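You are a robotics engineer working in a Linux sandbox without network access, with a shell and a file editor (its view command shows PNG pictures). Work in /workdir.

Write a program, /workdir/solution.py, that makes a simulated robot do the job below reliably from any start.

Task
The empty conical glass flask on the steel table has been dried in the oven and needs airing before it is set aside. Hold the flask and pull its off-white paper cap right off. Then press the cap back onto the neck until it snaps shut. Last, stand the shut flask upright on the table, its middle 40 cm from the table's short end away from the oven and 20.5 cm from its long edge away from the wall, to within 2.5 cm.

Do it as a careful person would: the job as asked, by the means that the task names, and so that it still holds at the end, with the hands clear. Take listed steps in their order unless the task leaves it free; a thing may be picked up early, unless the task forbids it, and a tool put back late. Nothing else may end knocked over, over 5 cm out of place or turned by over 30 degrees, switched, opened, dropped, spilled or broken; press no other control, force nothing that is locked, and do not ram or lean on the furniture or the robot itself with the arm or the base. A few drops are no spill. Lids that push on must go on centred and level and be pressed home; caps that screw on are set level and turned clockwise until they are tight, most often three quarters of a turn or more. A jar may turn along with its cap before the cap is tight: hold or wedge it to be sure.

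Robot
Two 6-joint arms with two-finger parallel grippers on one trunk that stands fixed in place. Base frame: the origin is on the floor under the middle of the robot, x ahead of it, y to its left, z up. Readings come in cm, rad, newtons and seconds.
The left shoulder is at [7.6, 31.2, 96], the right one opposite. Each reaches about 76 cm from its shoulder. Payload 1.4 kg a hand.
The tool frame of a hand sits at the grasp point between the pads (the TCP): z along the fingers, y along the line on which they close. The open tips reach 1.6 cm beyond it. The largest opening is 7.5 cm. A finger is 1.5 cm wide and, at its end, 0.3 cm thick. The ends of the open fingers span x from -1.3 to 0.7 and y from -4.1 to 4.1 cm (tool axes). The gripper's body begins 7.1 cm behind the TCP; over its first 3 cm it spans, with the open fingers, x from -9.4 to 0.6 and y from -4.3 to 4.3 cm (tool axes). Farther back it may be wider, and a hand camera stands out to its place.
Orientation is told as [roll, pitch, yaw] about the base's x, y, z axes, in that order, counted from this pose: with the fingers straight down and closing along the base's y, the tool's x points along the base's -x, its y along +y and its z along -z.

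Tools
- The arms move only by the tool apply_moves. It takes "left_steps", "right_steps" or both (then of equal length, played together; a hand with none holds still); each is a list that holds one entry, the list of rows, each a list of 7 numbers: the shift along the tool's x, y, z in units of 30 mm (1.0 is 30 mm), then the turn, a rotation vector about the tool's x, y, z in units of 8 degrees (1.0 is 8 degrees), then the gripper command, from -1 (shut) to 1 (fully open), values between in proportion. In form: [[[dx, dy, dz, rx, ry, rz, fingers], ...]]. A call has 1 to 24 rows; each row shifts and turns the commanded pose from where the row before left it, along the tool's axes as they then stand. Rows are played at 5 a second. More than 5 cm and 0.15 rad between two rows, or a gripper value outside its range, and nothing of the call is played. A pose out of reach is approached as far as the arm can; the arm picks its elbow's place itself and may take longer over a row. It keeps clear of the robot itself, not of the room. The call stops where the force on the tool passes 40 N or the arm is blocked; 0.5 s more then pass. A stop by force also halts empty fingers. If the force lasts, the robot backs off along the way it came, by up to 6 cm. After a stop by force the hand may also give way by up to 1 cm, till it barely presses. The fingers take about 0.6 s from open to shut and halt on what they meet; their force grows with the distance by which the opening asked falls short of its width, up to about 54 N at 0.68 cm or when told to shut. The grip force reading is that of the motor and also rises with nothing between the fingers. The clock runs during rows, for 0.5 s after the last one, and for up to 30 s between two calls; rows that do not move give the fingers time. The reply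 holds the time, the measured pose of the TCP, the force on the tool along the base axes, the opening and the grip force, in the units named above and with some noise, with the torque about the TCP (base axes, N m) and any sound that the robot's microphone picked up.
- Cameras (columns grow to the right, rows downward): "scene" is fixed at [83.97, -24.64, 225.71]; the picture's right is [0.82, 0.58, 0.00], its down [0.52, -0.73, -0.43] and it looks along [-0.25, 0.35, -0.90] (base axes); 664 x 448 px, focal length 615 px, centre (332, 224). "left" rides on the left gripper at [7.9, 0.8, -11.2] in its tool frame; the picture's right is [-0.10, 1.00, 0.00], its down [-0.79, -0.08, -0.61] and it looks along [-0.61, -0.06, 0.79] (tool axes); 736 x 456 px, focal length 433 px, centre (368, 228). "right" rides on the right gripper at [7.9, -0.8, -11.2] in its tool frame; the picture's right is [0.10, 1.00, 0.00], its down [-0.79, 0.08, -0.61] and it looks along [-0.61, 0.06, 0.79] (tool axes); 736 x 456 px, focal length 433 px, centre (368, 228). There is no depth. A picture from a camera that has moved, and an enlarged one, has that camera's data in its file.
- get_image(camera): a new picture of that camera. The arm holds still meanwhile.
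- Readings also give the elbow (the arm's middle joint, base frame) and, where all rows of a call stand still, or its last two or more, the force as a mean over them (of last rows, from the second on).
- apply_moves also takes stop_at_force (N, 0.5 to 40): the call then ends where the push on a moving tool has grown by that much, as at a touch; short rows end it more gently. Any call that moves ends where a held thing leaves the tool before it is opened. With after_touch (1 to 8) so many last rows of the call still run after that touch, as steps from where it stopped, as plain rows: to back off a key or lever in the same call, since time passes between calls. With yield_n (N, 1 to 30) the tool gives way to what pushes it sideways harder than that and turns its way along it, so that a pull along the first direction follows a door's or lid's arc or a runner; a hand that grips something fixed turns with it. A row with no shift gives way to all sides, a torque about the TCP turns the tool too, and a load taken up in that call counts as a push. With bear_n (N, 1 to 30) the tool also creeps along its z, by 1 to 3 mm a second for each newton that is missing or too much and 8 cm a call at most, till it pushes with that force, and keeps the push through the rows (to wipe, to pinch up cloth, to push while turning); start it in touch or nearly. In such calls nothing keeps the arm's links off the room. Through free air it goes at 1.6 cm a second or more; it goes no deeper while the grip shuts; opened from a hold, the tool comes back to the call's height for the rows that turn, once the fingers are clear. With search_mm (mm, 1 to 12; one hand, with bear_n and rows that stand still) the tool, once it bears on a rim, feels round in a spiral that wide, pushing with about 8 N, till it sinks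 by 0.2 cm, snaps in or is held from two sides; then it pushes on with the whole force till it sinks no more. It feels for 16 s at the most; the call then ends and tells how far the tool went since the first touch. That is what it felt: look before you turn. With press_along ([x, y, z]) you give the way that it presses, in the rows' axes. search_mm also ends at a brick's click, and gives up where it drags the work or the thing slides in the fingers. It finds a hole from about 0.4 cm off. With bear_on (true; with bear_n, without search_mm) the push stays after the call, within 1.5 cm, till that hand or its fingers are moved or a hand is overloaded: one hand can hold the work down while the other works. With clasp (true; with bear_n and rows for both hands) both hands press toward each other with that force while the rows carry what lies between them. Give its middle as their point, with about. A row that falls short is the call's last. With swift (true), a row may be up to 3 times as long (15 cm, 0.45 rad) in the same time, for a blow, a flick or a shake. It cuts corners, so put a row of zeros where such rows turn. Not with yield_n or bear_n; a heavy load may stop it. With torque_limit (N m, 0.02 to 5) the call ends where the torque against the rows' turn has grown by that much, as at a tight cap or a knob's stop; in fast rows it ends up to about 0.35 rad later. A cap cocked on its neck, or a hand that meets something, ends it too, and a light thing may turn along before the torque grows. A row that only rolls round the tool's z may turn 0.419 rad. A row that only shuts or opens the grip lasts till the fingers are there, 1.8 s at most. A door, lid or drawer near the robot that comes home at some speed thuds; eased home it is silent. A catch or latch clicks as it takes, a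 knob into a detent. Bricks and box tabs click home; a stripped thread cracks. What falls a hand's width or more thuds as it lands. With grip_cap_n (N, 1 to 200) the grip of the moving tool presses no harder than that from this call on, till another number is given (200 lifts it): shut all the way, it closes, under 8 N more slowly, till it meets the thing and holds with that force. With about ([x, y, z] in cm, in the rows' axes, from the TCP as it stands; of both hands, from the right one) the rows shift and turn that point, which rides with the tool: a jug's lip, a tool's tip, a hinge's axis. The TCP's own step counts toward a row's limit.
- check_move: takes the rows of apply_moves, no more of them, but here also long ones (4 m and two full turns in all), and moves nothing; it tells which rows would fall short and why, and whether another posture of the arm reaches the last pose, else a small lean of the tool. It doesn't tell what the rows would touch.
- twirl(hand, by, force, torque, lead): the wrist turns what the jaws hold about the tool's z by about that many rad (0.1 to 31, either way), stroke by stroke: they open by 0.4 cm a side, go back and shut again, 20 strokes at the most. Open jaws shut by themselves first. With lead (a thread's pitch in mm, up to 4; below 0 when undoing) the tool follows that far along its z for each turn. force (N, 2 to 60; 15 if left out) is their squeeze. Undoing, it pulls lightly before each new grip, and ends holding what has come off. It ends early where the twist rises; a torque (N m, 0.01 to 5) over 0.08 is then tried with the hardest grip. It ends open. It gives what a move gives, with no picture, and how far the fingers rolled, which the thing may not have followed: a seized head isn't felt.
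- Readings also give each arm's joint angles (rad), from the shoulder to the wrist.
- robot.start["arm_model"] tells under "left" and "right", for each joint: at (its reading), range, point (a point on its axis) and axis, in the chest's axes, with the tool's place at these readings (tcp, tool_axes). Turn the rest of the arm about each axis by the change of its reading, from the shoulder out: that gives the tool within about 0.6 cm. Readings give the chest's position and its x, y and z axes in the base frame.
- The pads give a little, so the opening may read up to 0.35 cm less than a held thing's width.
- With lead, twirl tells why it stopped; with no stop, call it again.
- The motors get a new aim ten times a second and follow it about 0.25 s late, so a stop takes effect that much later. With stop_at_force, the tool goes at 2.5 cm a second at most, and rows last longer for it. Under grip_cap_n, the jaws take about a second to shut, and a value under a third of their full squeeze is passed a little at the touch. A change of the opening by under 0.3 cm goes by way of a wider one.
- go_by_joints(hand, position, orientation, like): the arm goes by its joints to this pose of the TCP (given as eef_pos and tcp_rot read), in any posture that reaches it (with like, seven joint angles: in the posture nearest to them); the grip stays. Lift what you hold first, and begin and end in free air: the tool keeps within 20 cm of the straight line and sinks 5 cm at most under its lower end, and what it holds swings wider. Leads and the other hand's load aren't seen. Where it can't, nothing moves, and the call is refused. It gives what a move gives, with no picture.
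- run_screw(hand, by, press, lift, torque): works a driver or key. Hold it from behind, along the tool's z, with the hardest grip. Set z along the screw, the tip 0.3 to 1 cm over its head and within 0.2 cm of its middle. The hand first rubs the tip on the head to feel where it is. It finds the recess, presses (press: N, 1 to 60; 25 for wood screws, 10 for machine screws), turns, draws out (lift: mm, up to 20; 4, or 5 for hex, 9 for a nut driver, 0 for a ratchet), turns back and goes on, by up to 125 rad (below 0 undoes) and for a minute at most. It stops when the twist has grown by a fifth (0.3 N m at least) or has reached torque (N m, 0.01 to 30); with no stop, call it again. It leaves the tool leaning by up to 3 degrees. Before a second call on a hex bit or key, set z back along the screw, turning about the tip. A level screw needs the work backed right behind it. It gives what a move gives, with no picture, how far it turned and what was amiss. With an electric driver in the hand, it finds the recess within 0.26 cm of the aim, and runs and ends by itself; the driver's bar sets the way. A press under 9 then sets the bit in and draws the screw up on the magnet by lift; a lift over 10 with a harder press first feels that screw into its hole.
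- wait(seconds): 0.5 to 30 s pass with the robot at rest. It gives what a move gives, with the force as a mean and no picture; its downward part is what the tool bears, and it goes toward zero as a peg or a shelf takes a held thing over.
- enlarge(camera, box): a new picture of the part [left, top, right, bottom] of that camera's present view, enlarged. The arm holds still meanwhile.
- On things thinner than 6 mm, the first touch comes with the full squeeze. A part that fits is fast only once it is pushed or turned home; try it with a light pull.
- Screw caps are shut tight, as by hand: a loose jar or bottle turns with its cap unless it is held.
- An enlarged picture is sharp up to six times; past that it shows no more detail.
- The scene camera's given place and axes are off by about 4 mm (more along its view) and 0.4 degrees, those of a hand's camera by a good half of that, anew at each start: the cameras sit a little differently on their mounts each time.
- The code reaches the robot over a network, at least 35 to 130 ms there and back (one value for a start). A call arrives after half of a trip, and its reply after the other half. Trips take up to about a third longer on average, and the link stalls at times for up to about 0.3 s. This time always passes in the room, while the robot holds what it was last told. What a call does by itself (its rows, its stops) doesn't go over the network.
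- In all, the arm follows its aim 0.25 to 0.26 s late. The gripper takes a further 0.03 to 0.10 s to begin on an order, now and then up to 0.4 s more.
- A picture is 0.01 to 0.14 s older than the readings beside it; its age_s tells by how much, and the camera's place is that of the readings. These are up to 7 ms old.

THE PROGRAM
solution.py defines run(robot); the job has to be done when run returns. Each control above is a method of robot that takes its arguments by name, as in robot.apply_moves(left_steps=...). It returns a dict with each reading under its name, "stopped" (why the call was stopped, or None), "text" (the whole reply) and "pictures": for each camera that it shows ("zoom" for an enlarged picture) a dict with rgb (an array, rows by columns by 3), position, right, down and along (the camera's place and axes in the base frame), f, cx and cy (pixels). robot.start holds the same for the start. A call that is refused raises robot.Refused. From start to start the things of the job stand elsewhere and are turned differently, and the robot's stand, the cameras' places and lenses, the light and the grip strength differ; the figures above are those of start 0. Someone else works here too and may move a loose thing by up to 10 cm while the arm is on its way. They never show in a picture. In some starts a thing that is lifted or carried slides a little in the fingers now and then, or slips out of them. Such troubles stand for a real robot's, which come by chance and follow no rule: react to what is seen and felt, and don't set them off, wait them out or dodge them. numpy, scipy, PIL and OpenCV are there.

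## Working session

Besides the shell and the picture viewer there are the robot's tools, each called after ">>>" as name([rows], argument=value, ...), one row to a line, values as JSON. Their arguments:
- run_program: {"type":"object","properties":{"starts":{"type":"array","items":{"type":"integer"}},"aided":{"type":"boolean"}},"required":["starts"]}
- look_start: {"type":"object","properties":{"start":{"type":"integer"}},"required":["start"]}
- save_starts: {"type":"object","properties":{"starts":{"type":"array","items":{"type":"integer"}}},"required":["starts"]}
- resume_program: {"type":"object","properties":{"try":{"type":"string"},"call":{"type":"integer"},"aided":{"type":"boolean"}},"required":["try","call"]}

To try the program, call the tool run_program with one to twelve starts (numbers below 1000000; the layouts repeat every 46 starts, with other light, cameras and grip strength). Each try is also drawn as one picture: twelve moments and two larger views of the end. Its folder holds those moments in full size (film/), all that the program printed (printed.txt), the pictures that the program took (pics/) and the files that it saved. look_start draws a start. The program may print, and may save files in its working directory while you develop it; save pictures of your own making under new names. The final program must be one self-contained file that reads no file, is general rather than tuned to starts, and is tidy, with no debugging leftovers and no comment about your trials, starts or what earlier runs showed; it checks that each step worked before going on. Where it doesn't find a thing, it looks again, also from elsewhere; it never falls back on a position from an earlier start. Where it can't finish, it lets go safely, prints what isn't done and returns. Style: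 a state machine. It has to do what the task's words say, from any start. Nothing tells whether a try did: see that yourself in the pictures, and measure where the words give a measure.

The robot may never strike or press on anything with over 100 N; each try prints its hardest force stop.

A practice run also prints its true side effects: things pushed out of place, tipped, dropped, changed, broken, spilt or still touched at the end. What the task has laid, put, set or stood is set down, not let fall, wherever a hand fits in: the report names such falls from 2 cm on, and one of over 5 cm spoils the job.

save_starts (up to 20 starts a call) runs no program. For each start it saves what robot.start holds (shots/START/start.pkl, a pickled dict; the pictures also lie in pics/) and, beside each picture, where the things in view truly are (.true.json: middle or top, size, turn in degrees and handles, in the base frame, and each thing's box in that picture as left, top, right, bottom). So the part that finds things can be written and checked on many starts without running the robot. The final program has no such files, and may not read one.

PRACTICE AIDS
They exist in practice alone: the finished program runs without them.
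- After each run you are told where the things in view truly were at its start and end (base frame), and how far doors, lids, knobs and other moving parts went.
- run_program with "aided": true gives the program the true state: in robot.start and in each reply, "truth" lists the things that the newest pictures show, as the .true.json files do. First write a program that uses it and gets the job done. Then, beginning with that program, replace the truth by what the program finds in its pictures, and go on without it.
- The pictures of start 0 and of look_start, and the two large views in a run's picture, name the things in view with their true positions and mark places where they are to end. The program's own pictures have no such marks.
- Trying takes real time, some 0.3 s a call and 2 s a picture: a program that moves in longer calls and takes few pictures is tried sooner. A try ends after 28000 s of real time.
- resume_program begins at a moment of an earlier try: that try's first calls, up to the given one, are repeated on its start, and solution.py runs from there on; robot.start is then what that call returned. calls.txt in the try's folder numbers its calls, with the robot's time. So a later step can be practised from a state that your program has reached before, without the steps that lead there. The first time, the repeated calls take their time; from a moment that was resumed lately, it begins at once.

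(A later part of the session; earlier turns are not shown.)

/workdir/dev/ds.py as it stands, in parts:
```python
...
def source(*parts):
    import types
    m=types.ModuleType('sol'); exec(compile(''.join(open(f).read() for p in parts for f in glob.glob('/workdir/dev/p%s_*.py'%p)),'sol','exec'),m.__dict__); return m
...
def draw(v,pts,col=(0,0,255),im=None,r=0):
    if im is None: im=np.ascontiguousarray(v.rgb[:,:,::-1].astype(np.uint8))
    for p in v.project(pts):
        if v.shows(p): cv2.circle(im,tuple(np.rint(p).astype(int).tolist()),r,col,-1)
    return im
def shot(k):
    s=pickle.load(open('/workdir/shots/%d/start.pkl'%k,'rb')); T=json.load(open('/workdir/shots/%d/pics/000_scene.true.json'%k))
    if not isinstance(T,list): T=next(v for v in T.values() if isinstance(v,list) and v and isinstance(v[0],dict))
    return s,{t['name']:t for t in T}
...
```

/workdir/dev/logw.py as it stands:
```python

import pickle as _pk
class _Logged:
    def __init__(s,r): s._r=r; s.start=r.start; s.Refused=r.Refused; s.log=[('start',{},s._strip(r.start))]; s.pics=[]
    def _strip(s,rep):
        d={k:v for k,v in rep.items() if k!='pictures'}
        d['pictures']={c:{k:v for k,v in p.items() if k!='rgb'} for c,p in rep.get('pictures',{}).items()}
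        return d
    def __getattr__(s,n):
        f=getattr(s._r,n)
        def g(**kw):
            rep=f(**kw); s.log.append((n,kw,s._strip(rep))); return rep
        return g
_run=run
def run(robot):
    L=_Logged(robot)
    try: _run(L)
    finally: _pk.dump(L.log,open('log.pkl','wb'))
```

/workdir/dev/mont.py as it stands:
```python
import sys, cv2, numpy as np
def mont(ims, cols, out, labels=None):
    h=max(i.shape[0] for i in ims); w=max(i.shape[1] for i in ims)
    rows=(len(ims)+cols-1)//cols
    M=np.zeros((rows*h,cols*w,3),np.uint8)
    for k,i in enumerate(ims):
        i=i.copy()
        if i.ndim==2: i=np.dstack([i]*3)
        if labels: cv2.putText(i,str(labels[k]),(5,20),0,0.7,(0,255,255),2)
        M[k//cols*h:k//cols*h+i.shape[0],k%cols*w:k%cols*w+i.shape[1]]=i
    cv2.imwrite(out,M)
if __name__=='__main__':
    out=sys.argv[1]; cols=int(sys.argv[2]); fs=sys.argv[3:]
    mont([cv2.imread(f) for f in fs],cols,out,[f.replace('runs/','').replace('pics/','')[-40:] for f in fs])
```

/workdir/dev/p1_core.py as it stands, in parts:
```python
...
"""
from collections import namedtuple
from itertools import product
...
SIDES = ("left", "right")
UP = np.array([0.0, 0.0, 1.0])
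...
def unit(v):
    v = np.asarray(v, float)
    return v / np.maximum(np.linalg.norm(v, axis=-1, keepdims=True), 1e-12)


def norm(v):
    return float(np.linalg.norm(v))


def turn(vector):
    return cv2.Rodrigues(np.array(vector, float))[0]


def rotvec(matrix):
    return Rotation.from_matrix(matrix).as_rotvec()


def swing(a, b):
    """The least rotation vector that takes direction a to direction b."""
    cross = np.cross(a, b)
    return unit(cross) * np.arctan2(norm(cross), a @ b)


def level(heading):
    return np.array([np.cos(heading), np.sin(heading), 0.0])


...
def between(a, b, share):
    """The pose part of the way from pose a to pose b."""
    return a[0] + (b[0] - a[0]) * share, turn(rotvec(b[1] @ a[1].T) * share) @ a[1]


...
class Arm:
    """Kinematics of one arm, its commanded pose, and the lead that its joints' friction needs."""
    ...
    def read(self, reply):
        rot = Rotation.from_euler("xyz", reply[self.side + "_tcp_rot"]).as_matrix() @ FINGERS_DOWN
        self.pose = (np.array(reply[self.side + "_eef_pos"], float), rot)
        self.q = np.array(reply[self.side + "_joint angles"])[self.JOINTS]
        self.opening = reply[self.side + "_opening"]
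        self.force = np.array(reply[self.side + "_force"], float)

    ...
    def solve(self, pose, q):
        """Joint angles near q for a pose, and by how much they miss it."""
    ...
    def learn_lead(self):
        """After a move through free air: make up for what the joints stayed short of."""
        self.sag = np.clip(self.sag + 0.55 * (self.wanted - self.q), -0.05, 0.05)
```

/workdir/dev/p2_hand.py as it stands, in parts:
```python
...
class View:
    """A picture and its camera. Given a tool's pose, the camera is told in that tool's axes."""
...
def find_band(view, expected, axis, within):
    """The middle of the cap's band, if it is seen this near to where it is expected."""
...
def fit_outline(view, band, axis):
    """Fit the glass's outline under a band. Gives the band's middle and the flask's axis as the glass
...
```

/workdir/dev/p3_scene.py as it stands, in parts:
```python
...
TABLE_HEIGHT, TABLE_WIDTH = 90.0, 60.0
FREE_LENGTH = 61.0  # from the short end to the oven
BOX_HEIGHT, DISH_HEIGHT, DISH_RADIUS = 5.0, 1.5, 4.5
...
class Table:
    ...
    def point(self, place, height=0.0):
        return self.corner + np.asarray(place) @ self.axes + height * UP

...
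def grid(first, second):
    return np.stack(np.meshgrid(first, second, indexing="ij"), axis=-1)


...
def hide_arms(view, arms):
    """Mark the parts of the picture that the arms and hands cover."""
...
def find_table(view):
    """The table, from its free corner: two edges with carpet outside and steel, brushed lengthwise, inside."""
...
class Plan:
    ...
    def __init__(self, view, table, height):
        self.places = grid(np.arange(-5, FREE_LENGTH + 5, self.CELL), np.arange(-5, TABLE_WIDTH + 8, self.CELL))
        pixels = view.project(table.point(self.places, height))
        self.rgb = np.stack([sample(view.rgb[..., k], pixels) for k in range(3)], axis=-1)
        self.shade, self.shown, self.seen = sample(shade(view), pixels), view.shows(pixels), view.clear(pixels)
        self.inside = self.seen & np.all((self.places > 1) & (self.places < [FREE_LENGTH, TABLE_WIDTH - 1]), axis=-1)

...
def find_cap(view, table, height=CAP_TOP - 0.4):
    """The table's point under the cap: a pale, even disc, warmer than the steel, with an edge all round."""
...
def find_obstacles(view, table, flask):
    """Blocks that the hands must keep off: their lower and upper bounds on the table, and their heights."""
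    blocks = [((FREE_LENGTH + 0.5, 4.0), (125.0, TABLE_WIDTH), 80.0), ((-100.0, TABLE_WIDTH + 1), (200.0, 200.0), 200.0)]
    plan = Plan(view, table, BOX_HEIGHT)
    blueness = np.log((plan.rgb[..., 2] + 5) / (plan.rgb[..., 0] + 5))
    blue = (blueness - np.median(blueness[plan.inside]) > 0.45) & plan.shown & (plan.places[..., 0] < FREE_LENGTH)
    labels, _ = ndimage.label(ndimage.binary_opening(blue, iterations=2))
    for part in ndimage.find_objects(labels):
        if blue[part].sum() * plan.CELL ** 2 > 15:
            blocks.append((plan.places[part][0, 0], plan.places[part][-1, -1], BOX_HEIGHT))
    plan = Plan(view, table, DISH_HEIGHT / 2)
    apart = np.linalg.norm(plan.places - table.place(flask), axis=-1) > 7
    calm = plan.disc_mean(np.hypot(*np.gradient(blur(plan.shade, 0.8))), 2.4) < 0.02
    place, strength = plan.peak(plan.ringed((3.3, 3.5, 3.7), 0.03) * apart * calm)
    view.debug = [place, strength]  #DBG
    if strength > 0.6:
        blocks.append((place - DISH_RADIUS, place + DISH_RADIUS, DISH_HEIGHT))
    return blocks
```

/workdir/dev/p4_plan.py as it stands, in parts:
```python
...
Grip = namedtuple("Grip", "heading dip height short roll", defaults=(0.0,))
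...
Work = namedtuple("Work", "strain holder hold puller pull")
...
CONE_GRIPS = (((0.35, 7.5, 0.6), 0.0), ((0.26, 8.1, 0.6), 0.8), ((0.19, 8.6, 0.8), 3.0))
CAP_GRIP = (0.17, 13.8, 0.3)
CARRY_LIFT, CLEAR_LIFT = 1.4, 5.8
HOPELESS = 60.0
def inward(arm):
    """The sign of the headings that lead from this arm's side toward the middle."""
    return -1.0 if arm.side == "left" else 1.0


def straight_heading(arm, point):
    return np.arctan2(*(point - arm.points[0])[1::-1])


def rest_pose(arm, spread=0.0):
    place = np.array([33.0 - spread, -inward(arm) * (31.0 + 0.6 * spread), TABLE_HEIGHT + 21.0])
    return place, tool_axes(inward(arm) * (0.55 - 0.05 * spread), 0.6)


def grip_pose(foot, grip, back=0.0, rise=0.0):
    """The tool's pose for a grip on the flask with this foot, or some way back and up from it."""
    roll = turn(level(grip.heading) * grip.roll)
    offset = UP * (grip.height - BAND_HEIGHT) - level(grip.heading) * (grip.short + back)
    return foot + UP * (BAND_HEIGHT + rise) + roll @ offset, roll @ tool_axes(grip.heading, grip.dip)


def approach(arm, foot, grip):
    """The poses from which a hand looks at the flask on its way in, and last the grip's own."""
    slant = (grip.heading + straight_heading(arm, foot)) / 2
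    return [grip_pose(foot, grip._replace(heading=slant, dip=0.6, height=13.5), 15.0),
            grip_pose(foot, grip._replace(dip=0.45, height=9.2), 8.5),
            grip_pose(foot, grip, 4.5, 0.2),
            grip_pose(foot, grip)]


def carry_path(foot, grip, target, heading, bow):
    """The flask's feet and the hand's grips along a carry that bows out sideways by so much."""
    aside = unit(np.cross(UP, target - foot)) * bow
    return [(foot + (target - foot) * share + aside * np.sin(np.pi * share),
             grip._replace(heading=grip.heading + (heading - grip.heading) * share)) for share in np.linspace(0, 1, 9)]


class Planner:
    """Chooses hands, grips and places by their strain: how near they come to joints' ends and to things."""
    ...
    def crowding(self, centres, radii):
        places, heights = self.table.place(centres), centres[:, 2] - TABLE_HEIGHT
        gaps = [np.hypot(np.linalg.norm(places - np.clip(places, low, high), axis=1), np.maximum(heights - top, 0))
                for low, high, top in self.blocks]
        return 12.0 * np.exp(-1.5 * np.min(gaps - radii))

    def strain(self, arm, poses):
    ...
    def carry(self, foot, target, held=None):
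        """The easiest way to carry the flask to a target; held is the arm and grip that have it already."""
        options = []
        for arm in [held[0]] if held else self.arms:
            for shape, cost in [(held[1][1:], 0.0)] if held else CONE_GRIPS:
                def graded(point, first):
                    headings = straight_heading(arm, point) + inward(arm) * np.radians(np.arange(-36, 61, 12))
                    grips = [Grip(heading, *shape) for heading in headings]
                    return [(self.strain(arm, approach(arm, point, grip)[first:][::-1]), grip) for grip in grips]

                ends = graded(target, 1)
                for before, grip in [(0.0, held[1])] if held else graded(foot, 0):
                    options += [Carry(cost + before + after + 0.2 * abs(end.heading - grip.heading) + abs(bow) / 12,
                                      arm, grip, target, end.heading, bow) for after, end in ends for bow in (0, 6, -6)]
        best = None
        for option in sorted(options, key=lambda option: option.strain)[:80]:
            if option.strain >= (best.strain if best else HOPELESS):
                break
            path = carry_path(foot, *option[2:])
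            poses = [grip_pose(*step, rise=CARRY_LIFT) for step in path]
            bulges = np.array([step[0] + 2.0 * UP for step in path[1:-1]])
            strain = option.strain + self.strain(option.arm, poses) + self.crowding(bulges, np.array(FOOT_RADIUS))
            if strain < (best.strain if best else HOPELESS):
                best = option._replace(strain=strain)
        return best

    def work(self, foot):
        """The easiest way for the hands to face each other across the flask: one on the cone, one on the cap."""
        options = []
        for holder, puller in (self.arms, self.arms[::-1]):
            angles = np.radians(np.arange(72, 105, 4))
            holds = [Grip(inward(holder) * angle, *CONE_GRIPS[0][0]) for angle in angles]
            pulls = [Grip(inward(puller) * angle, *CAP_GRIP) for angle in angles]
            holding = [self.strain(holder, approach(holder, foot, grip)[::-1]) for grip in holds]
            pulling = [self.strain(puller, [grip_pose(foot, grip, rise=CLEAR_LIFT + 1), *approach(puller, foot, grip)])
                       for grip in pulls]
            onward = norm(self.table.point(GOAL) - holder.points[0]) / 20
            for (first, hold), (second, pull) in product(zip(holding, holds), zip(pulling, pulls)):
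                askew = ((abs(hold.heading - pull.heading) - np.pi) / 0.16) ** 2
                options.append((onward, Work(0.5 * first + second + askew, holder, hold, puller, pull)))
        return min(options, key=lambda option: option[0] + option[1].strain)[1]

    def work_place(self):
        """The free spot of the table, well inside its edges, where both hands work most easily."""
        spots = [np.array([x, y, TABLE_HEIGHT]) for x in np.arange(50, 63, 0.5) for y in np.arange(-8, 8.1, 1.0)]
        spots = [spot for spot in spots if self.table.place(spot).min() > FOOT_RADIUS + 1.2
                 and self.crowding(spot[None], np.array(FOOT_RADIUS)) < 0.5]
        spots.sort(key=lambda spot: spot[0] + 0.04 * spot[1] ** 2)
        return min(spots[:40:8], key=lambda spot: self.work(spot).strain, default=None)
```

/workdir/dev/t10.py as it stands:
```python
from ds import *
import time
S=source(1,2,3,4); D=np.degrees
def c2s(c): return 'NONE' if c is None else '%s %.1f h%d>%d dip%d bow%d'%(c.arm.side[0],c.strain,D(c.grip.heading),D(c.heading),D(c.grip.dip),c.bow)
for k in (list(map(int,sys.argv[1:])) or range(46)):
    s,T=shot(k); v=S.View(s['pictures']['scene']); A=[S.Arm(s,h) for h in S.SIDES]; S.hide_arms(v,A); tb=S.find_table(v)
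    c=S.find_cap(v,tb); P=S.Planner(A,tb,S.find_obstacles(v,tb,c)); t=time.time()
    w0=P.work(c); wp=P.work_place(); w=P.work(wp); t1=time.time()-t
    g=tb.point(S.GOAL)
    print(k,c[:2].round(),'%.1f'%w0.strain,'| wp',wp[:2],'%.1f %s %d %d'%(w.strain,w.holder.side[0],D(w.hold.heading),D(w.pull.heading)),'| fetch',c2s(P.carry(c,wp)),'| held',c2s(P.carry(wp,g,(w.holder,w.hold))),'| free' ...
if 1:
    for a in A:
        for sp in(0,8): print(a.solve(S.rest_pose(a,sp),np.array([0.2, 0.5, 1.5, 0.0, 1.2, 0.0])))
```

```bash
cd /workdir; python3 - <<'E'
s=open('dev/p4_plan.py').read()
s=s.replace("CAP_GRIP = (0.17, 13.8, 0.3)","CAP_GRIP = (0.08, 13.8, 0.3)")
s=s.replace('''    slant = (grip.heading + straight_heading(arm, foot)) / 2
    return [grip_pose(foot, grip._replace(heading=slant, dip=0.6, height=13.5), 15.0),
            grip_pose(foot, grip._replace(dip=0.45, height=9.2), 8.5),
''','''    bend = grip.heading - straight_heading(arm, foot)
    return [grip_pose(foot, grip._replace(heading=grip.heading - 0.5 * bend, dip=0.6, height=13.5), 15.0),
            grip_pose(foot, grip._replace(heading=grip.heading - 0.1 * bend, dip=0.42, height=9.0), 8.5),
''')
a=s.index("            holds = [Grip("); b=s.index("    def work_place")
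s=s[:a]+'''            holds = [(cost, Grip(inward(holder) * angle, *shape)) for angle in angles for shape, cost in CONE_GRIPS[:2]]
            holds = [(cost + 0.5 * self.strain(holder, approach(holder, foot, grip)[::-1]), grip) for cost, grip in holds]
            pulls = [Grip(inward(puller) * angle, *CAP_GRIP) for angle in angles]
            pulls = [(self.strain(puller, [grip_pose(foot, grip, rise=CLEAR_LIFT + 1), *approach(puller, foot, grip)]), grip)
                     for grip in pulls]
            swap = np.interp(norm(self.table.point(GOAL) - holder.points[0]), (66, 74), (0, 1.5))
            for (first, hold), (second, pull) in product(holds, pulls):
                askew = ((abs(hold.heading - pull.heading) - np.pi) / 0.16) ** 2
                options.append(Work(first + second + askew + swap, holder, hold, puller, pull))
        return min(options, key=lambda option: option.strain)

'''+s[b:]
s=s.replace("self.table.place(spot).min() > FOOT_RADIUS + 1.2","self.table.place(spot).min() > FOOT_RADIUS").replace("key=lambda spot: self.work(spot).strain, default=None)","default=None,\n                   key=lambda spot: self.work(spot).strain + 0.4 * max(7 - self.table.place(spot).min(), 0))").replace("spots[:40:8]","spots[:48:8]").replace("0.04 * spot[1] ** 2","0.12 * spot[1] ** 2")
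open('dev/p4_plan.py','w').write(s)
E
python3 dev/t10.py 0 3 10 11 13 14 23 29 32 38 41 45 20 17
cat > dev/p5_job.py <<'E'

# ---------------------------------------------------------------- moving and looking

class Trouble(Exception):
    """A step has not worked out."""


class Body:
    """The robot's moves and senses."""

    def __init__(self, robot):
        self.robot = robot
        self.arms = [Arm(robot.start, side) for side in SIDES]
        self.cap_shut = True

    def play(self, rows, **options):
        """Play rows for some arms, and listen for the cap. Tells whether they all ran."""
        for first in range(0, max(map(len, rows.values())), 24):
            steps = {arm.side + "_steps": [part[first:first + 24]] for arm, part in rows.items()}
            reply = self.robot.apply_moves(**steps, **options)
            heard = str(reply.get("heard"))
            if "pop" in heard or "snap" in heard:
                self.cap_shut = heard.rfind("snap") > heard.rfind("pop")
            for arm in self.arms:
                arm.read(reply)
            if reply["stopped"] or "heard" in reply or any("reach" in key for key in reply): print("   !", reply["t"], reply["stopped"], heard, [k for k in reply if "reach" in k])  #DBG
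            for arm in rows:
                if reply["stopped"] or any(key.startswith(arm.side + " hand out of reach") for key in reply):
                    arm.command = arm.pose
            if reply["stopped"]:
                return False
        return True

    def move(self, paths, step=3.0, push=None):
        """Lead arms through poses, so many cm a row. With a push (N), they are in touch with something."""
        legs = {arm: list(zip([arm.pose, *path], path)) for arm, path in paths.items()}
        lengths = [[max(norm(b[0] - a[0]), 25 * norm(rotvec(b[1] @ a[1].T))) for a, b in part] for part in legs.values()]
        counts = np.max(lengths, axis=0) // step + 1
        rows = {}
        for arm, part in legs.items():
            poses = [between(*leg, (k + 1) / count) for leg, count in zip(part, counts) for k in range(int(count))]
            rows[arm] = arm.rows(poses, None if push is None else [push] * len(poses))
        ran = self.play(rows)
        if ran and push is None:
            for arm in paths:
                arm.learn_lead()
        return ran

    def reach(self, arm, pose, step=3.0, within=0.5):
        """Go to a pose through free air, and come to rest this near to it if the joints allow."""
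        for _ in range(4):
            if not self.move({arm: [pose]}, step):
                raise Trouble(f"the {arm.side} hand was stopped")
            if norm(arm.pose[0] - pose[0]) < within:
                return
        if norm(arm.pose[0] - pose[0]) > 1.0:
            raise Trouble(f"the {arm.side} hand did not get to its place")

    def lean(self, arm, pose, force):
        """Hold a pose and push downward with this force, or upward if it is below zero."""
        return self.move({arm: [pose, pose]}, 0.5, -force * UP)

    def fingers(self, arm, value, force=30):
        arm.fingers = value
        self.play({arm: [[0, 0, 0, 0, 0, 0, value]]}, grip_cap_n=force)

    def scene(self):
        view = View(self.robot.get_image(camera="scene")["pictures"]["scene"])
        hide_arms(view, self.arms)
        return view

    def hand_view(self, arm, tool=None):
        return View(self.robot.get_image(camera=arm.side)["pictures"][arm.side], tool)


# ---------------------------------------------------------------- the job

class Job:
    """A state machine: each state is a method that checks its own work and gives the next state."""

    ENTRY_TILT = 0.48
    ENTRY_SHIFTS = (0.0, -0.45, 0.45, 0.0, -0.9, 0.9, -0.25, 0.25)

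    def __init__(self, robot):
        self.body = Body(robot)
        self.table = self.planner = self.work = self.carry = None
        self.flask = None  # its foot, as the scene camera tells it
        self.holder = self.foot = self.grip = None  # the arm that has the flask, and its foot as that arm tells it
        self.seat = self.band = None  # the pulling hand's pose with the cap home, and the band in that hand's axes
        self.aired = False
        self.visits = Counter()

    def run(self):
        state = self.unfold
        while state is not None:
            self.visits[state.__name__] += 1
            print("STATE", state.__name__)  #DBG
            try:
                state = state()
            except (Trouble, self.body.robot.Refused) as trouble:
                print(f"Trouble in {state.__name__}: {trouble}")
                self.visits["troubles"] += 1
                state = self.recover if self.visits["troubles"] < 12 else self.report

    # ---- finding out what is next

    def unfold(self):
        """Raise both hands over the table's height and bring them to rest, out of the scene camera's way."""
        self.body.move({arm: [(np.maximum(arm.pose[0], [-np.inf, -np.inf, TABLE_HEIGHT + 9]), arm.pose[1]), rest_pose(arm)]
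                        for arm in self.body.arms})
        return self.survey

    def survey(self):
        view = self.body.scene()
        self.table = self.table or find_table(view)
        self.flask = self.table and find_cap(view, self.table)
        if self.flask is None:
            return self.search
        self.planner = Planner(self.body.arms, self.table, find_obstacles(view, self.table, self.flask))
        print("flask", self.flask, self.table.place(self.flask))  #DBG
        return self.decide

    def search(self):
        """Draw the arms farther aside and look again."""
        if self.visits["search"] > 4:
            print("The flask was not found.")
            return self.report
        self.body.move({arm: [rest_pose(arm, 8.0 * (self.visits["search"] % 2))] for arm in self.body.arms})
        return self.survey

    def decide(self):
        if self.visits["decide"] > 16:
            return self.report
        if self.aired and self.body.cap_shut:
            if self.miss() < min(1.0 + 0.25 * self.visits["set_down"], 2.0):
                return self.report
            self.carry = self.planner.carry(self.flask, self.table.point(GOAL))
        else:
            self.work = self.planner.work(self.flask)
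            spot = self.planner.work_place() if self.work.strain > 3.5 else self.flask
            print("work", self.work.strain, self.work.holder.side, np.degrees([self.work.hold.heading, self.work.pull.heading, self.work.hold.dip]), spot)  #DBG
            if spot is None or self.work.strain < self.planner.work(spot).strain + 1.5 + 5 * self.visits["set_down"]:
                return self.hold_flask if self.work.strain < HOPELESS else self.report
            self.carry = self.planner.carry(self.flask, spot)
        if self.carry is None:
            print("No hand can carry the flask from where it stands.")
            return self.report
        return self.pick_up

    def miss(self):
        return norm(self.table.place(self.flask) - GOAL)

    def close_in(self, arm, foot, grip):
        """Bring an open hand round the flask, aiming anew by its camera at each halt.
        Gives the flask's foot and the grip as that arm's readings tell them."""
        for halt, leeway in enumerate((4.5, 2.2, 1.3)):
            self.body.reach(arm, approach(arm, foot, grip)[halt], (3.0, 1.5, 1.2)[halt], (1.0, 0.4, 0.25)[halt])
            expected, axis = foot + BAND_HEIGHT * UP, turn(level(grip.heading) * grip.roll) @ UP
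            view = self.body.hand_view(arm)
            band = find_band(view, expected, axis, leeway)
            if band is None:
                raise Trouble("the flask is not where it was seen")
            fitted, axis, evidence = fit_outline(view, band, axis) if halt < 2 else (band, axis, 0.0)
            print("  look", arm.side, halt, "band", band - expected, "fit", fitted - band, "roll %.1f ev %.2f" % (np.degrees(swing(UP, axis) @ level(grip.heading)), evidence))  #DBG
            if evidence > 0.3:
                band, grip = fitted, grip._replace(roll=np.clip(swing(UP, axis) @ level(grip.heading), -0.16, 0.16))
            sight = unit(band - view.place)
            foot = foot + (band - expected) - sight * ((band - expected) @ sight) * (0.5 if halt == 2 else 0.0)
        self.body.reach(arm, grip_pose(foot, grip, 4.0), 1.0, 0.3)
        self.body.reach(arm, grip_pose(foot, grip), 1.0, 0.15)
        return foot, grip

    def take(self, arm, grip):
        self.foot, self.grip = self.close_in(arm, self.flask, grip)
        self.body.fingers(arm, -1, 28)
        print("  took", arm.side, arm.opening, self.foot, np.degrees(self.grip.roll))  #DBG
        if not 4.75 < arm.opening < 7.0:
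            raise Trouble("the fingers did not close on the flask's cone")
        self.holder = arm

    # ---- carrying the flask

    def pick_up(self):
        self.take(self.carry.arm, self.carry.grip)
        return self.carry_over

    def carry_over(self):
        arm, lead, width = self.holder, self.holder.sag, self.holder.opening
        target = self.carry.target + (self.foot - self.flask)
        path = carry_path(self.foot, self.grip, target, self.carry.heading, self.carry.bow)
        poses = [grip_pose(*step, rise=CARRY_LIFT) for step in path]
        print("  carry", self.carry.strain, target, np.degrees([self.grip.heading, self.carry.heading, self.grip.dip]), self.carry.bow)  #DBG
        self.body.reach(arm, poses[0], 0.6, 0.4)
        if not self.body.move({arm: poses[1:]}, 1.3) or arm.opening < width - 1.2:
            raise Trouble("the flask slipped")
        self.body.reach(arm, poses[-1], 0.6, 0.4)
        print("  carried", arm.opening, arm.pose[0], arm.q, arm.sag - lead)  #DBG
        (self.foot, self.grip), arm.sag = path[-1], lead
        return self.set_down

    def set_down(self):
        """Lower the flask till the table stops it."""
        arm, pose = self.holder, grip_pose(self.foot, self.grip)
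        for force in (0.0, 1.5, 3.0, 4.5, 6.0):
            before = arm.pose[0][2]
            self.body.lean(arm, pose, force)
            print("  down", force, arm.pose[0] - pose[0], arm.force[2])  #DBG
            if force > 2 and before - arm.pose[0][2] < 0.2:
                break
        return self.let_go

    def let_go(self):
        self.withdraw(self.holder)
        self.holder = None
        return self.survey

    def withdraw(self, arm):
        """Ease off, open the fingers, back out and go to rest."""
        if arm.fingers < 1:
            self.body.lean(arm, arm.pose, 0.0)
            self.body.fingers(arm, 1)
        place, axes = arm.pose
        back = -unit(axes[:, 2] * [1, 1, 0])
        bend = np.arctan2(-back[1], -back[0]) - straight_heading(arm, place)
        clear = place + 12.0 * (turn(-0.4 * bend * UP) @ back)
        clear[2] = max(place[2] + 2, TABLE_HEIGHT + 14)
        if norm(place - rest_pose(arm)[0]) > 10:
            self.body.move({arm: [(place + 5.5 * back + 0.5 * UP, axes), (clear, turn(-0.4 * bend * UP) @ axes)]}, 1.4)
        self.body.move({arm: [rest_pose(arm)]})

    # ---- taking the cap off and putting it back

    def hold_flask(self):
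        """Grip the cone and press the flask onto the table."""
        self.take(self.work.holder, self.work.hold)
        pose = self.holder.pose
        for force in (3.0, 8.0):
            self.body.lean(self.holder, pose, force)
            if self.holder.pose[0][2] < pose[0][2] - 1.2:
                raise Trouble("the flask does not bear the hand")
        return self.grip_cap

    def grip_cap(self):
        arm = self.work.puller
        foot, grip = self.close_in(arm, self.flask, self.work.pull)
        self.body.fingers(arm, -1, 40)
        print("  cap", arm.opening, foot, np.degrees(grip.roll), arm.pose[0] - grip_pose(foot, grip)[0], arm.q)  #DBG
        if not self.has_cap():
            raise Trouble("the fingers did not close on the cap")
        self.body.lean(arm, arm.pose, 0.0)
        self.seat = arm.pose
        self.band = self.band_in_hand(self.seat[1].T @ (foot + BAND_HEIGHT * UP - self.seat[0]))
        print("  band in hand", self.band)  #DBG
        if self.band is None:
            raise Trouble("the cap is not seen between the fingers")
        return self.press_cap if self.aired else self.pull_cap

    def has_cap(self):
        return self.work is not None and self.work.puller.fingers < 0 and abs(self.work.puller.opening - 4.6) < 0.7

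    def band_in_hand(self, expected):
        arm = self.work.puller
        return find_band(self.body.hand_view(arm, arm.pose), expected, self.seat[1].T @ UP, 2.5)

    def cap_pose(self, lift, ahead=0.0, aside=0.0, tilt=0.0, slid=np.zeros(3)):
        """The hand's pose that puts the cap's mouth so far from its seat, with the cap's top leaning
        toward the robot by the tilt; slid is how far the cap has moved in the hand's axes."""
        place, axes = self.seat
        forward = unit(axes[:, 2] * [1, 1, 0])
        way = -inward(self.work.puller)
        mouth = axes @ (self.band * [1, 0, 1]) + (CAP_MOUTH - BAND_HEIGHT) * UP
        roll = turn(axes[:, 2] * tilt * way)
        shift = lift * UP + ahead * forward + aside * way * np.cross(UP, forward)
        return place + mouth + shift - roll @ (mouth + axes @ slid), roll @ axes

    def pull_cap(self):
        """Pull harder and harder till the cap pops, then take it clear of the neck and let the flask air."""
        arm = self.work.puller
        for force in np.arange(1.0, 16.0):
            if not self.body.cap_shut or arm.pose[0][2] > self.seat[0][2] + 1.5:
                break
            self.body.lean(arm, self.cap_pose(0.4), -force)
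        self.body.move({arm: [self.cap_pose(CLEAR_LIFT)]}, 0.6, 0 * UP)
        if not self.has_cap() or self.body.cap_shut:
            raise Trouble("the cap did not come off")
        self.body.reach(arm, self.cap_pose(CLEAR_LIFT), 0.6)
        self.body.reach(arm, self.cap_pose(CLEAR_LIFT + 3.0, aside=-2.5), 0.8)
        self.aired = True
        self.body.robot.wait(seconds=2.0)
        return self.enter_cap

    def enter_cap(self):
        """Hook the tilted cap's low rim over the lip, slide it across till it nests, and level it."""
        arm, tilt = self.work.puller, self.ENTRY_TILT
        if self.visits["enter_cap"] > 2 * len(self.ENTRY_SHIFTS):
            return self.lay_cap_down
        ahead = self.ENTRY_SHIFTS[(self.visits["enter_cap"] - 1) % len(self.ENTRY_SHIFTS)]
        band = self.band_in_hand(self.band)
        if not self.has_cap():
            raise Trouble("the cap slipped out")
        slid = np.zeros(3) if band is None else (band - self.band) * [1, 0, 1]
        print("  slid", slid)  #DBG
        self.body.reach(arm, self.cap_pose(5.8, ahead, -1.0, tilt, slid), 0.8, 0.15)
        self.probe("hover")  #DBG
        landing = [(lift, -1.0) for lift in np.linspace(5.4, 3.6, 6)]
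        sliding = [(3.3 - 0.3 * aside, aside) for aside in np.linspace(-0.9, 0.9, 12)]
        path = [self.cap_pose(lift, ahead, aside, tilt, slid) for lift, aside in landing + sliding]
        self.body.play({arm: arm.rows(path, [-np.interp(k, (3, 6), (0, 2)) * UP for k in range(len(path))])})
        self.probe("slid")  #DBG
        path = [self.cap_pose(3.0 - 0.5 * share, ahead, 0.9 - 0.4 * share, tilt * (1 - share), slid)
                for share in np.linspace(0, 1, 16)]
        self.body.play({arm: arm.rows(path, [-1.8 * UP] * len(path))})
        self.probe("level")  #DBG
        if arm.pose[0][2] < self.cap_pose(3.2, slid=slid)[0][2]:
            self.seat = self.cap_pose(0.0, ahead / 2, slid=slid)
            self.band = self.band + slid
            return self.press_cap
        return self.lift_again

    def lift_again(self):
        self.body.move({self.work.puller: [self.cap_pose(CLEAR_LIFT + 1.0)]}, 0.6, 0 * UP)
        return self.enter_cap

    def press_cap(self):
        """Press the cap down till it snaps."""
        arm = self.work.puller
        for force in np.arange(1.0, 15.0):
            self.body.lean(arm, self.cap_pose(-0.2), force)
            if self.body.cap_shut:
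                self.probe("snap %d" % force)  #DBG
                return self.release_cap
            if arm.pose[0][2] < self.seat[0][2] - 1.5:
                break
        return self.lift_again

    def release_cap(self):
        """Let go of the cap; if it stays shut, carry the flask on with the hand that has it."""
        self.withdraw(self.work.puller)
        if not self.body.cap_shut:
            return self.grip_cap if self.visits["grip_cap"] < 6 else self.let_go
        self.body.lean(self.holder, self.holder.pose, 0.0)
        self.carry = self.planner.carry(self.flask, self.table.point(GOAL), (self.holder, self.grip))
        return self.carry_over if self.carry and self.carry.strain < 4 else self.let_go

    # ---- when things go wrong

    def recover(self):
        if self.has_cap() and self.work.puller is not self.holder and self.aired and not self.body.cap_shut:
            return self.lift_again
        for arm in sorted(self.body.arms, key=lambda arm: arm is self.holder):
            self.withdraw(arm)
        self.holder = None
        return self.survey

    def lay_cap_down(self):
        return self.report

    def report(self):
        undone = [what for what, done in (
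            ("the cap has not been pulled off", self.aired),
            ("the cap is not snapped shut", self.body.cap_shut),
            ("the flask does not stand at its place", self.flask is not None and self.miss() < 2.5)) if not done]
        print("Not done: " + "; ".join(undone) + "." if undone else
              f"Done: the flask is aired, shut and {self.miss():.1f} cm from its place.")

    def probe(self, tag):  #DBG
        if "truth" not in self.body.robot.start: print("  ", tag, "read", self.work.puller.pose[0] - self.seat[0]); return  #DBG
        T = {t["name"]: t for t in self.body.robot.get_image(camera=self.work.puller.side)["truth"]}  #DBG
        F, C = T.get("conical flask"), T.get("paper cover")  #DBG
        if F and C: print("  ", tag, "true", np.array(C["centre"]) - F["centre"] - [0, 0, 5.6], C["tilt"], F["tilt"], "read", self.work.puller.pose[0] - self.seat[0], F["centre"])  #DBG


def run(robot):
    np.set_printoptions(precision=2, suppress=True, linewidth=200)  #DBG
    Job(robot).run()
E
sed -i 's/^from collections import namedtuple/from collections import Counter, namedtuple/' dev/p1_core.py
python3 - <<'E'
s=open('/workdir/dev/logw.py').read()
s=s.replace("    finally: _pk.dump(L.log,open('log.pkl','wb'))","    finally: _pk.dump(L.log,open('log.pkl','wb')); print('\\n'*3000)")
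open('/workdir/dev/logw.py','w').write(s)
E
cat > dev/mk.sh <<'E'
cd /workdir
if [ "$1" = final ]; then cat dev/p[1-9]_*.py | grep -v '#DBG' > solution.py; else cat dev/p[1-9]_*.py $2 dev/logw.py > solution.py; fi
python3 -m py_compile solution.py && wc -l solution.py; rm -rf __pycache__
E
sh dev/mk.sh dev
```

```text
0 [54. 11.] 2.3 | wp [51.5  4. ] 1.2 l -92 84 | fetch r 0.6 h51>48 dip20 bow0 | held l 1.3 h-92>-2 dip20 bow0 | free l 1.3 h-77>-14 dip20 bow0 2.5 3.8
3 [55.  3.] 3.4 | wp [51.5  0. ] 2.0 l -92 84 | fetch l 0.7 h-40>-45 dip20 bow0 | held l 1.4 h-92>-21 dip20 bow0 | free l 1.2 h-45>-21 dip20 bow0 3.3 5.0
10 [70.  8.] inf | wp [53.  4.] 1.8 r 96 -80 | fetch l 0.9 h-18>-16 dip20 bow0 | held r 1.6 h96>21 dip20 bow0 | free r 0.8 h23>21 dip20 bow0 2.6 4.3
11 [54. -2.] 2.4 | wp [50.  0.] 1.5 l -96 80 | fetch r 0.7 h42>46 dip20 bow0 | held l 1.5 h-96>-10 dip20 bow0 | free l 1.1 h-46>-10 dip20 bow0 2.4 3.7
13 [60. -7.] 6.6 | wp [54. -4.] 2.9 r 92 -84 | fetch r 0.5 h23>28 dip20 bow0 | held NONE | free l 5.9 h0>-5 dip14 bow0 2.5 4.2
14 [63.  7.] 10.9 | wp [54.5 -5. ] 1.5 r 92 -84 | fetch l 0.9 h-33>-59 dip20 bow0 | held r 1.4 h92>34 dip20 bow0 | free r 0.5 h27>22 dip20 bow0 2.7 4.4
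23 [61. -0.] 340.3 | wp [58.  4.] 7.7 l -88 72 | fetch l 0.5 h-28>-26 dip20 bow0 | held NONE | free l 4.4 h-26>-23 dip14 bow0 2.9 5.1
29 [76. -4.] inf | wp [58.5  4. ] 7.1 l -88 76 | fetch r 8.3 h8>20 dip10 bow0 | held NONE | free l 5.6 h-26>-23 dip10 bow0 3.0 5.3
32 [67. -5.] inf | wp [57.5  4. ] 6.4 l -88 76 | fetch r 0.8 h9>21 dip20 bow0 | held NONE | free r 4.0 h21>23 dip14 bow0 3.1 5.2
38 [ 69. -16.] inf | wp [58.  4.] 6.4 l -88 76 | fetch r 5.7 h-23>9 dip14 bow0 | held NONE | free r 5.0 h21>23 dip10 bow0 3.2 5.9
41 [65.  2.] 1534.9 | wp [58.  4.] 8.3 l -88 72 | fetch l 0.6 h-25>-26 dip20 bow0 | held NONE | free l 3.1 h-26>-22 dip14 bow0 3.3 5.5
45 [58. -7.] 3.5 | wp [50.  7.] 1.4 r 100 -76 | fetch l 1.3 h-59>-51 dip20 bow-6 | held r 1.9 h100>34 dip20 bow6 | free r 1.8 h88>22 dip20 bow6 2.9 5.6
20 [60. -3.] 5.2 | wp [50.5  2. ] 1.1 l -96 84 | fetch r 0.5 h26>23 dip20 bow0 | held l 1.3 h-96>-27 dip20 bow0 | free l 1.3 h-80>-15 dip20 bow0 3.4 5.0
17 [62. -2.] 7.3 | wp [50.  0.] 1.1 l -96 80 | fetch r 0.5 h26>34 dip20 bow0 | held l 1.2 h-96>-15 dip20 bow0 | free l 1.3 h-82>-15 dip20 bow0 3.5 5.4
(array([-0.38, -0.45,  1.86,  1.01,  0.85, -0.64]), 3.935407367547891e-06)
(array([-0.76, -0.72,  1.96,  1.17,  0.86, -0.63]), 0.0015678080528329392)
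(array([-0.38, -0.45,  1.86,  1.01,  0.85, -0.64]), 3.952622722184923e-06)
(array([-0.76, -0.72,  1.96,  1.17,  0.86, -0.63]), 0.0015834678480216608)
997 solution.py
```

```bash
cd /workdir; python3 - <<'E'
import sys; sys.path.insert(0,'dev')
from ds import *
S=source(1,2,3,4)
s,T=shot(29); A=[S.Arm(s,h) for h in S.SIDES]
for a in A:
  for shape in (S.CAP_GRIP,S.CONE_GRIPS[1][0]):
    g=S.Grip(S.inward(a)*np.radians(84),*shape); f=np.array([58.5,0,90]); q=np.array([0.2, 0.5, 1.5, 0.0, 1.2, 0.0])
    for p in [S.grip_pose(f,g,rise=6.8 if shape is S.CAP_GRIP else 0),*S.approach(a,f,g)]:
        q,e=a.solve(p,q); print(a.side,q,round(e,3))
E
```

```text
left [ 0.26  0.77  0.93  0.1   0.37 -0.21] 0.0
left [ 0.2   0.24  1.57  0.53  0.94 -0.52] 0.0
left [ 0.17  0.7   1.14  0.62  0.55 -0.81] 0.0
left [ 0.18  0.71  1.27 -0.13  0.29 -0.27] 0.0
left [ 0.26  0.77  1.19 -0.17  0.37 -0.21] 0.0
left [ 0.28  0.85  1.06  0.28  0.46 -0.57] 0.0
left [ 0.2   0.23  1.58  0.53  0.94 -0.52] 0.0
left [ 0.16  0.69  1.14  0.63  0.55 -0.82] 0.0
left [ 0.2   0.79  1.13  0.38  0.4  -0.69] 0.0
left [ 0.28  0.85  1.06  0.28  0.46 -0.57] 0.0
right [ 0.26  0.76  0.93  0.1   0.37 -0.21] 0.0
right [ 0.2   0.24  1.57  0.53  0.94 -0.52] 0.0
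right [ 0.17  0.7   1.14  0.62  0.55 -0.81] 0.0
right [ 0.18  0.71  1.28 -0.13  0.29 -0.27] 0.0
right [ 0.26  0.77  1.19 -0.17  0.37 -0.21] 0.0
right [ 0.28  0.85  1.06  0.28  0.46 -0.57] 0.0
right [ 0.2   0.23  1.58  0.53  0.94 -0.52] 0.0
right [ 0.16  0.69  1.14  0.63  0.55 -0.82] 0.0
right [ 0.2   0.79  1.13  0.38  0.4  -0.69] 0.0
right [ 0.28  0.85  1.06  0.28  0.46 -0.57] 0.0
```

```bash
cd /workdir; python3 - <<'E'
import sys; sys.path.insert(0,'dev')
from ds import *
S=source(1,2,3); ims=[]; ks=[23,29,40,0,38,115]
for k in ks:
    s,T=shot(k); v=S.View(s['pictures']['scene']); S.hide_arms(v,[S.Arm(s,h) for h in S.SIDES]); tb=S.find_table(v)
    im=None
    for vv,col in((4,(0,0,255)),(8,(0,255,0)),(11,(255,0,0))):
        im=draw(v,np.array([tb.point([62.5,vv],h) for h in np.arange(0,61,5)]),col,im,2)
    im[v.hidden>0]=im[v.hidden>0]*[1,1,.6]
    ims.append(im)
mont(ims,3,'dev/m1.png',ks)
E
```

```text
(no output)
```

View /workdir/dev/m1.png

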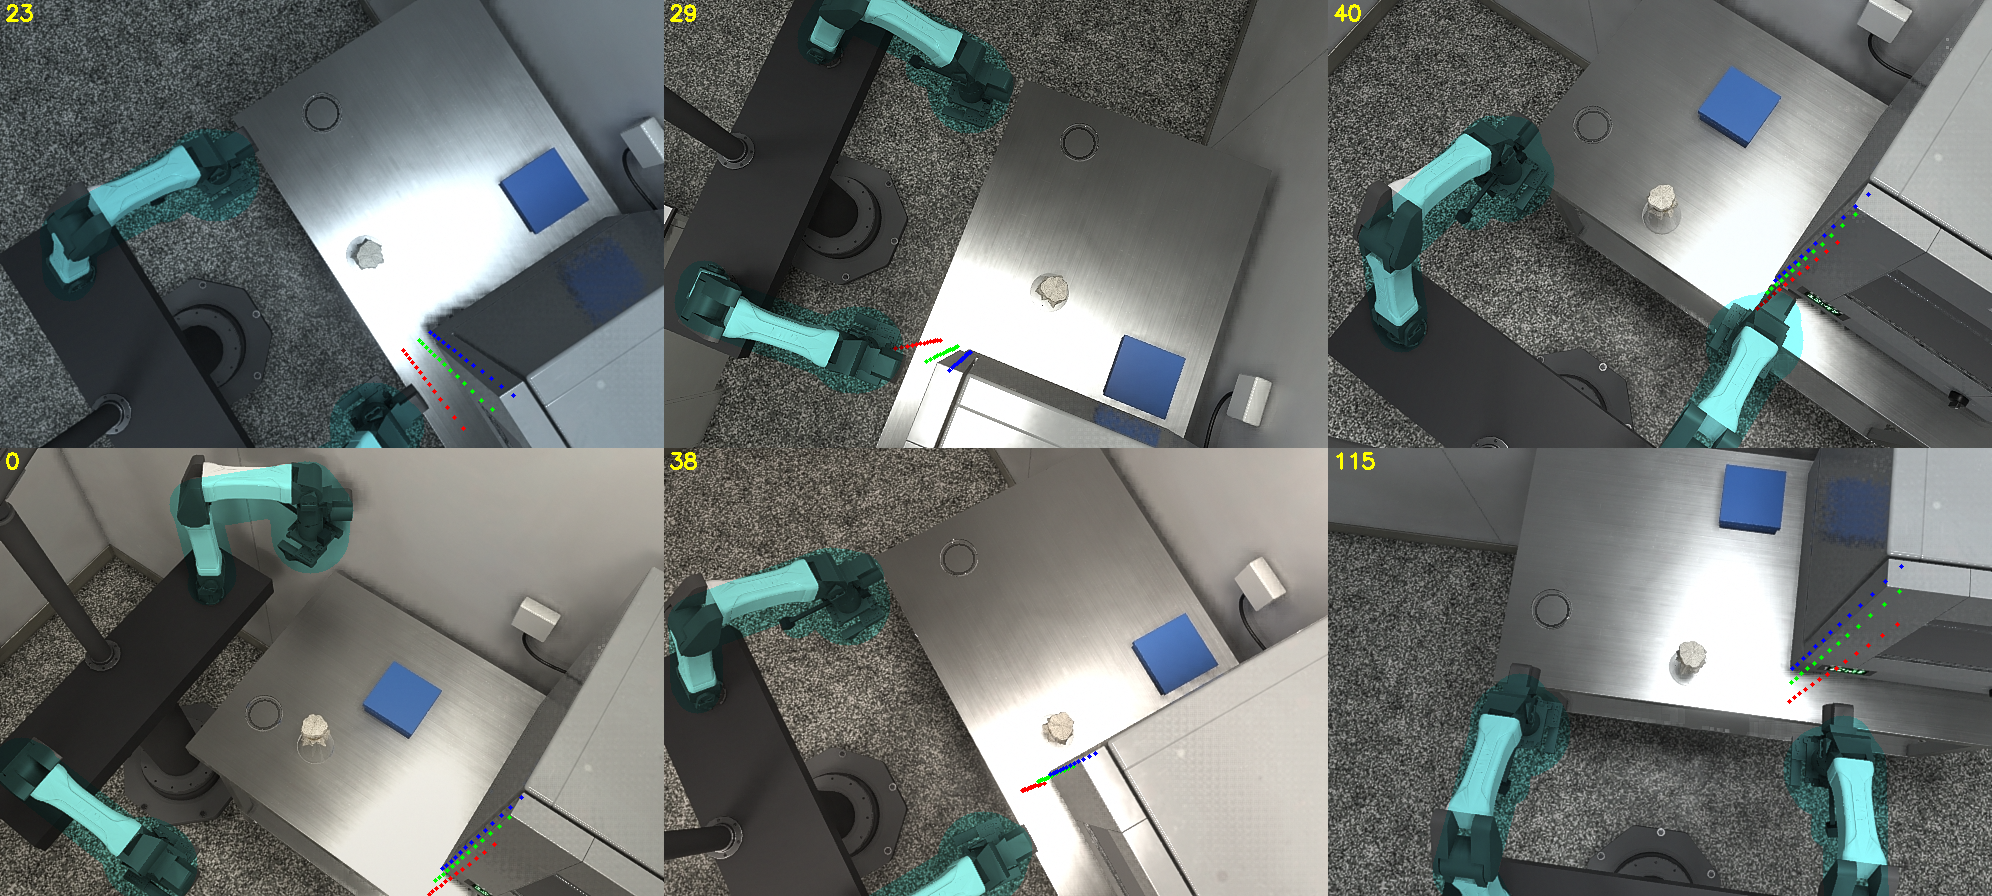

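```bash
cd /workdir; python3 - <<'E'
s=open('dev/p3_scene.py').read()
s=s.replace("FREE_LENGTH = 61.0  # from the short end to the oven","FREE_LENGTH, OVEN_SETBACK = 62.0, 7.7  # from the short end and from the long edge to the oven").replace("(FREE_LENGTH + 0.5, 4.0)","(FREE_LENGTH, OVEN_SETBACK)").replace("[FREE_LENGTH, TABLE_WIDTH - 1]","[FREE_LENGTH - 2, TABLE_WIDTH - 1]")
open('dev/p3_scene.py','w').write(s)
s=open('dev/p4_plan.py').read()
s=s[:s.index("        spots = [np.array([x, y")]+'''        def free(spot):
            return self.table.place(spot).min() > FOOT_RADIUS and self.crowding(spot[None], FOOT_RADIUS) < 0.5

        def cost(spot):
            return self.work(spot).strain + 0.4 * max(7 - self.table.place(spot).min(), 0) + 0.03 * norm(spot - foot)

        lines = grid(np.arange(-6.0, 9.1, 3.0), np.arange(51.0, 63.0, 0.25))
        spots = [next(filter(free, (np.array([x, y, TABLE_HEIGHT]) for y, x in line)), None) for line in lines]
        return min((spot for spot in spots if spot is not None), key=cost, default=foot)
'''
s=s.replace("def work_place(self):","def work_place(self, foot):").replace("np.min(gaps - radii)","np.min(np.array(gaps) - radii)").replace("np.array(FOOT_RADIUS)","FOOT_RADIUS")
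open('dev/p4_plan.py','w').write(s)
s=open('dev/p5_job.py').read()
s=s.replace("work_place()","work_place(self.flask)").replace("if spot is None or self.work","if self.work")
open('dev/p5_job.py','w').write(s)
E
sed -i 's/work_place()/work_place(c)/' dev/t10.py; python3 dev/t10.py 13 23 29 32 38 41 45 | head -7; sh dev/mk.sh dev
```

```text
13 [60. -7.] 6.6 | wp [54.5 -3. ] 2.9 r 92 -84 | fetch r 0.6 h23>29 dip20 bow0 | held NONE | free l 6.3 h-82>-5 dip14 bow0 4.8 7.2
23 [61. -0.] 41.6 | wp [57.5  6. ] 4.0 l -88 84 | fetch l 0.5 h-28>-24 dip20 bow0 | held NONE | free l 4.4 h-24>-23 dip14 bow0 3.6 6.8
29 [76. -4.] inf | wp [58.  6.] 4.5 l -88 84 | fetch r 6.5 h20>22 dip10 bow0 | held NONE | free l 5.6 h-24>-23 dip10 bow0 4.9 9.5
32 [67. -5.] inf | wp [57.  6.] 3.8 l -88 84 | fetch r 0.8 h21>23 dip20 bow0 | held NONE | free r 4.0 h23>23 dip14 bow0 3.4 6.2
38 [ 69. -16.] inf | wp [57.5  6. ] 4.0 l -88 84 | fetch r 2.6 h-23>22 dip20 bow0 | held NONE | free r 5.0 h22>23 dip10 bow0 3.3 5.9
41 [65.  2.] 269.9 | wp [57.25  6.  ] 4.0 l -88 84 | fetch l 0.6 h-25>-25 dip20 bow0 | held NONE | free l 3.1 h-25>-22 dip14 bow0 3.4 6.4
45 [58. -7.] 3.5 | wp [52.25 -6.  ] 1.2 r 92 -84 | fetch r 0.6 h24>27 dip20 bow0 | held r 1.2 h92>34 dip20 bow0 | free r 0.5 h27>22 dip20 bow0 3.3 5.1
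1000 solution.pyException ignored on flushing sys.stdout:
BrokenPipeError: [Errno 32] Broken pipe
```

>>> run_program(starts=[37,10,41], aided=true)

```text
start 37: the program ran to its end; ended at 299 s after 201 calls; force stops 0; side effects: clean flask is still touched; clean flask/cap is still touched; picture: runs/015_start37/film.png
truly, at the start (base frame, cm): conical flask middle [53.7, 1.6, 97.1], turned 107.0 degrees; prep table top top [90.0, 12.4, 90.0], turned 0.0 degrees; sample box lid middle [65.0, 24.1, 94.1], turned -180.0 degrees; sample box middle [65.0, 24.1, 92.3], turned -180.0 degrees; paper cover middle [53.7, 1.6, 102.7], turned 107.0 degrees; petri dish middle [40.0, 0.0, 90.7], turned -180.0 degrees; oven flex middle [88.3, 42.7, 104.2]
truly, at the end (base frame, cm): conical flask middle [53.9, 2.1, 97.1], turned 106.0 degrees; prep table top top [90.0, 12.4, 90.0], turned 0.0 degrees; paper cover middle [53.1, 2.1, 109.3], turned 111.0 degrees; petri dish middle [40.0, 0.0, 90.7], turned -180.0 degrees; sample box lid middle [65.0, 24.1, 94.1], turned -180.0 degrees; sample box middle [65.0, 24.1, 92.3], turned -180.0 degrees

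start 10: the program ran to its end; ended at 338 s after 216 calls; force stops 0; side effects: clean flask is still touched; clean flask/cap is still touched; picture: runs/015_start10/film.png
truly, at the start (base frame, cm): conical flask middle [70.4, 8.6, 97.1], turned 100.0 degrees; prep table top top [77.4, -25.0, 90.0], turned -90.0 degrees; petri dish middle [65.0, 25.0, 90.7], turned 90.0 degrees; paper cover middle [70.4, 8.6, 102.7], turned 100.0 degrees
truly, at the end (base frame, cm): conical flask middle [53.0, 2.9, 97.1], turned 100.0 degrees; prep table top top [77.4, -25.0, 90.0], turned -90.0 degrees; paper cover middle [52.3, 3.5, 109.0], turned 114.0 degrees; petri dish middle [65.0, 25.0, 90.7], turned 90.0 degrees
truly, parts that move: lab oven door turns from 0 (shut) to 110 (open) degrees: 0 at the start, 0 to 0 on the way, 0 at the end

start 41: the program ran to its end; ended at 289 s after 196 calls; force stops 0; side effects: none; picture: runs/015_start41/film.png
truly, at the start (base frame, cm): conical flask middle [65.3, 0.1, 97.1], turned 151.0 degrees; prep table top top [82.4, -20.0, 90.0], turned -90.0 degrees; petri dish middle [70.0, 30.0, 90.7], turned 90.0 degrees; paper cover middle [65.3, 0.1, 102.7], turned 151.0 degrees
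truly, at the end (base frame, cm): conical flask middle [73.2, 0.3, 97.1], turned 152.0 degrees; prep table top top [82.4, -20.0, 90.0], turned -90.0 degrees; lab oven door middle [64.1, -47.3, 125.5], turned to 0.0 degrees (shut 0.0, open 110.0); petri dish middle [70.0, 30.0, 90.7], turned 90.0 degrees
truly, parts that move: lab oven door turns from 0 (shut) to 110 (open) degrees: 0 at the start, 0 to 0 on the way, 0 at the end
```

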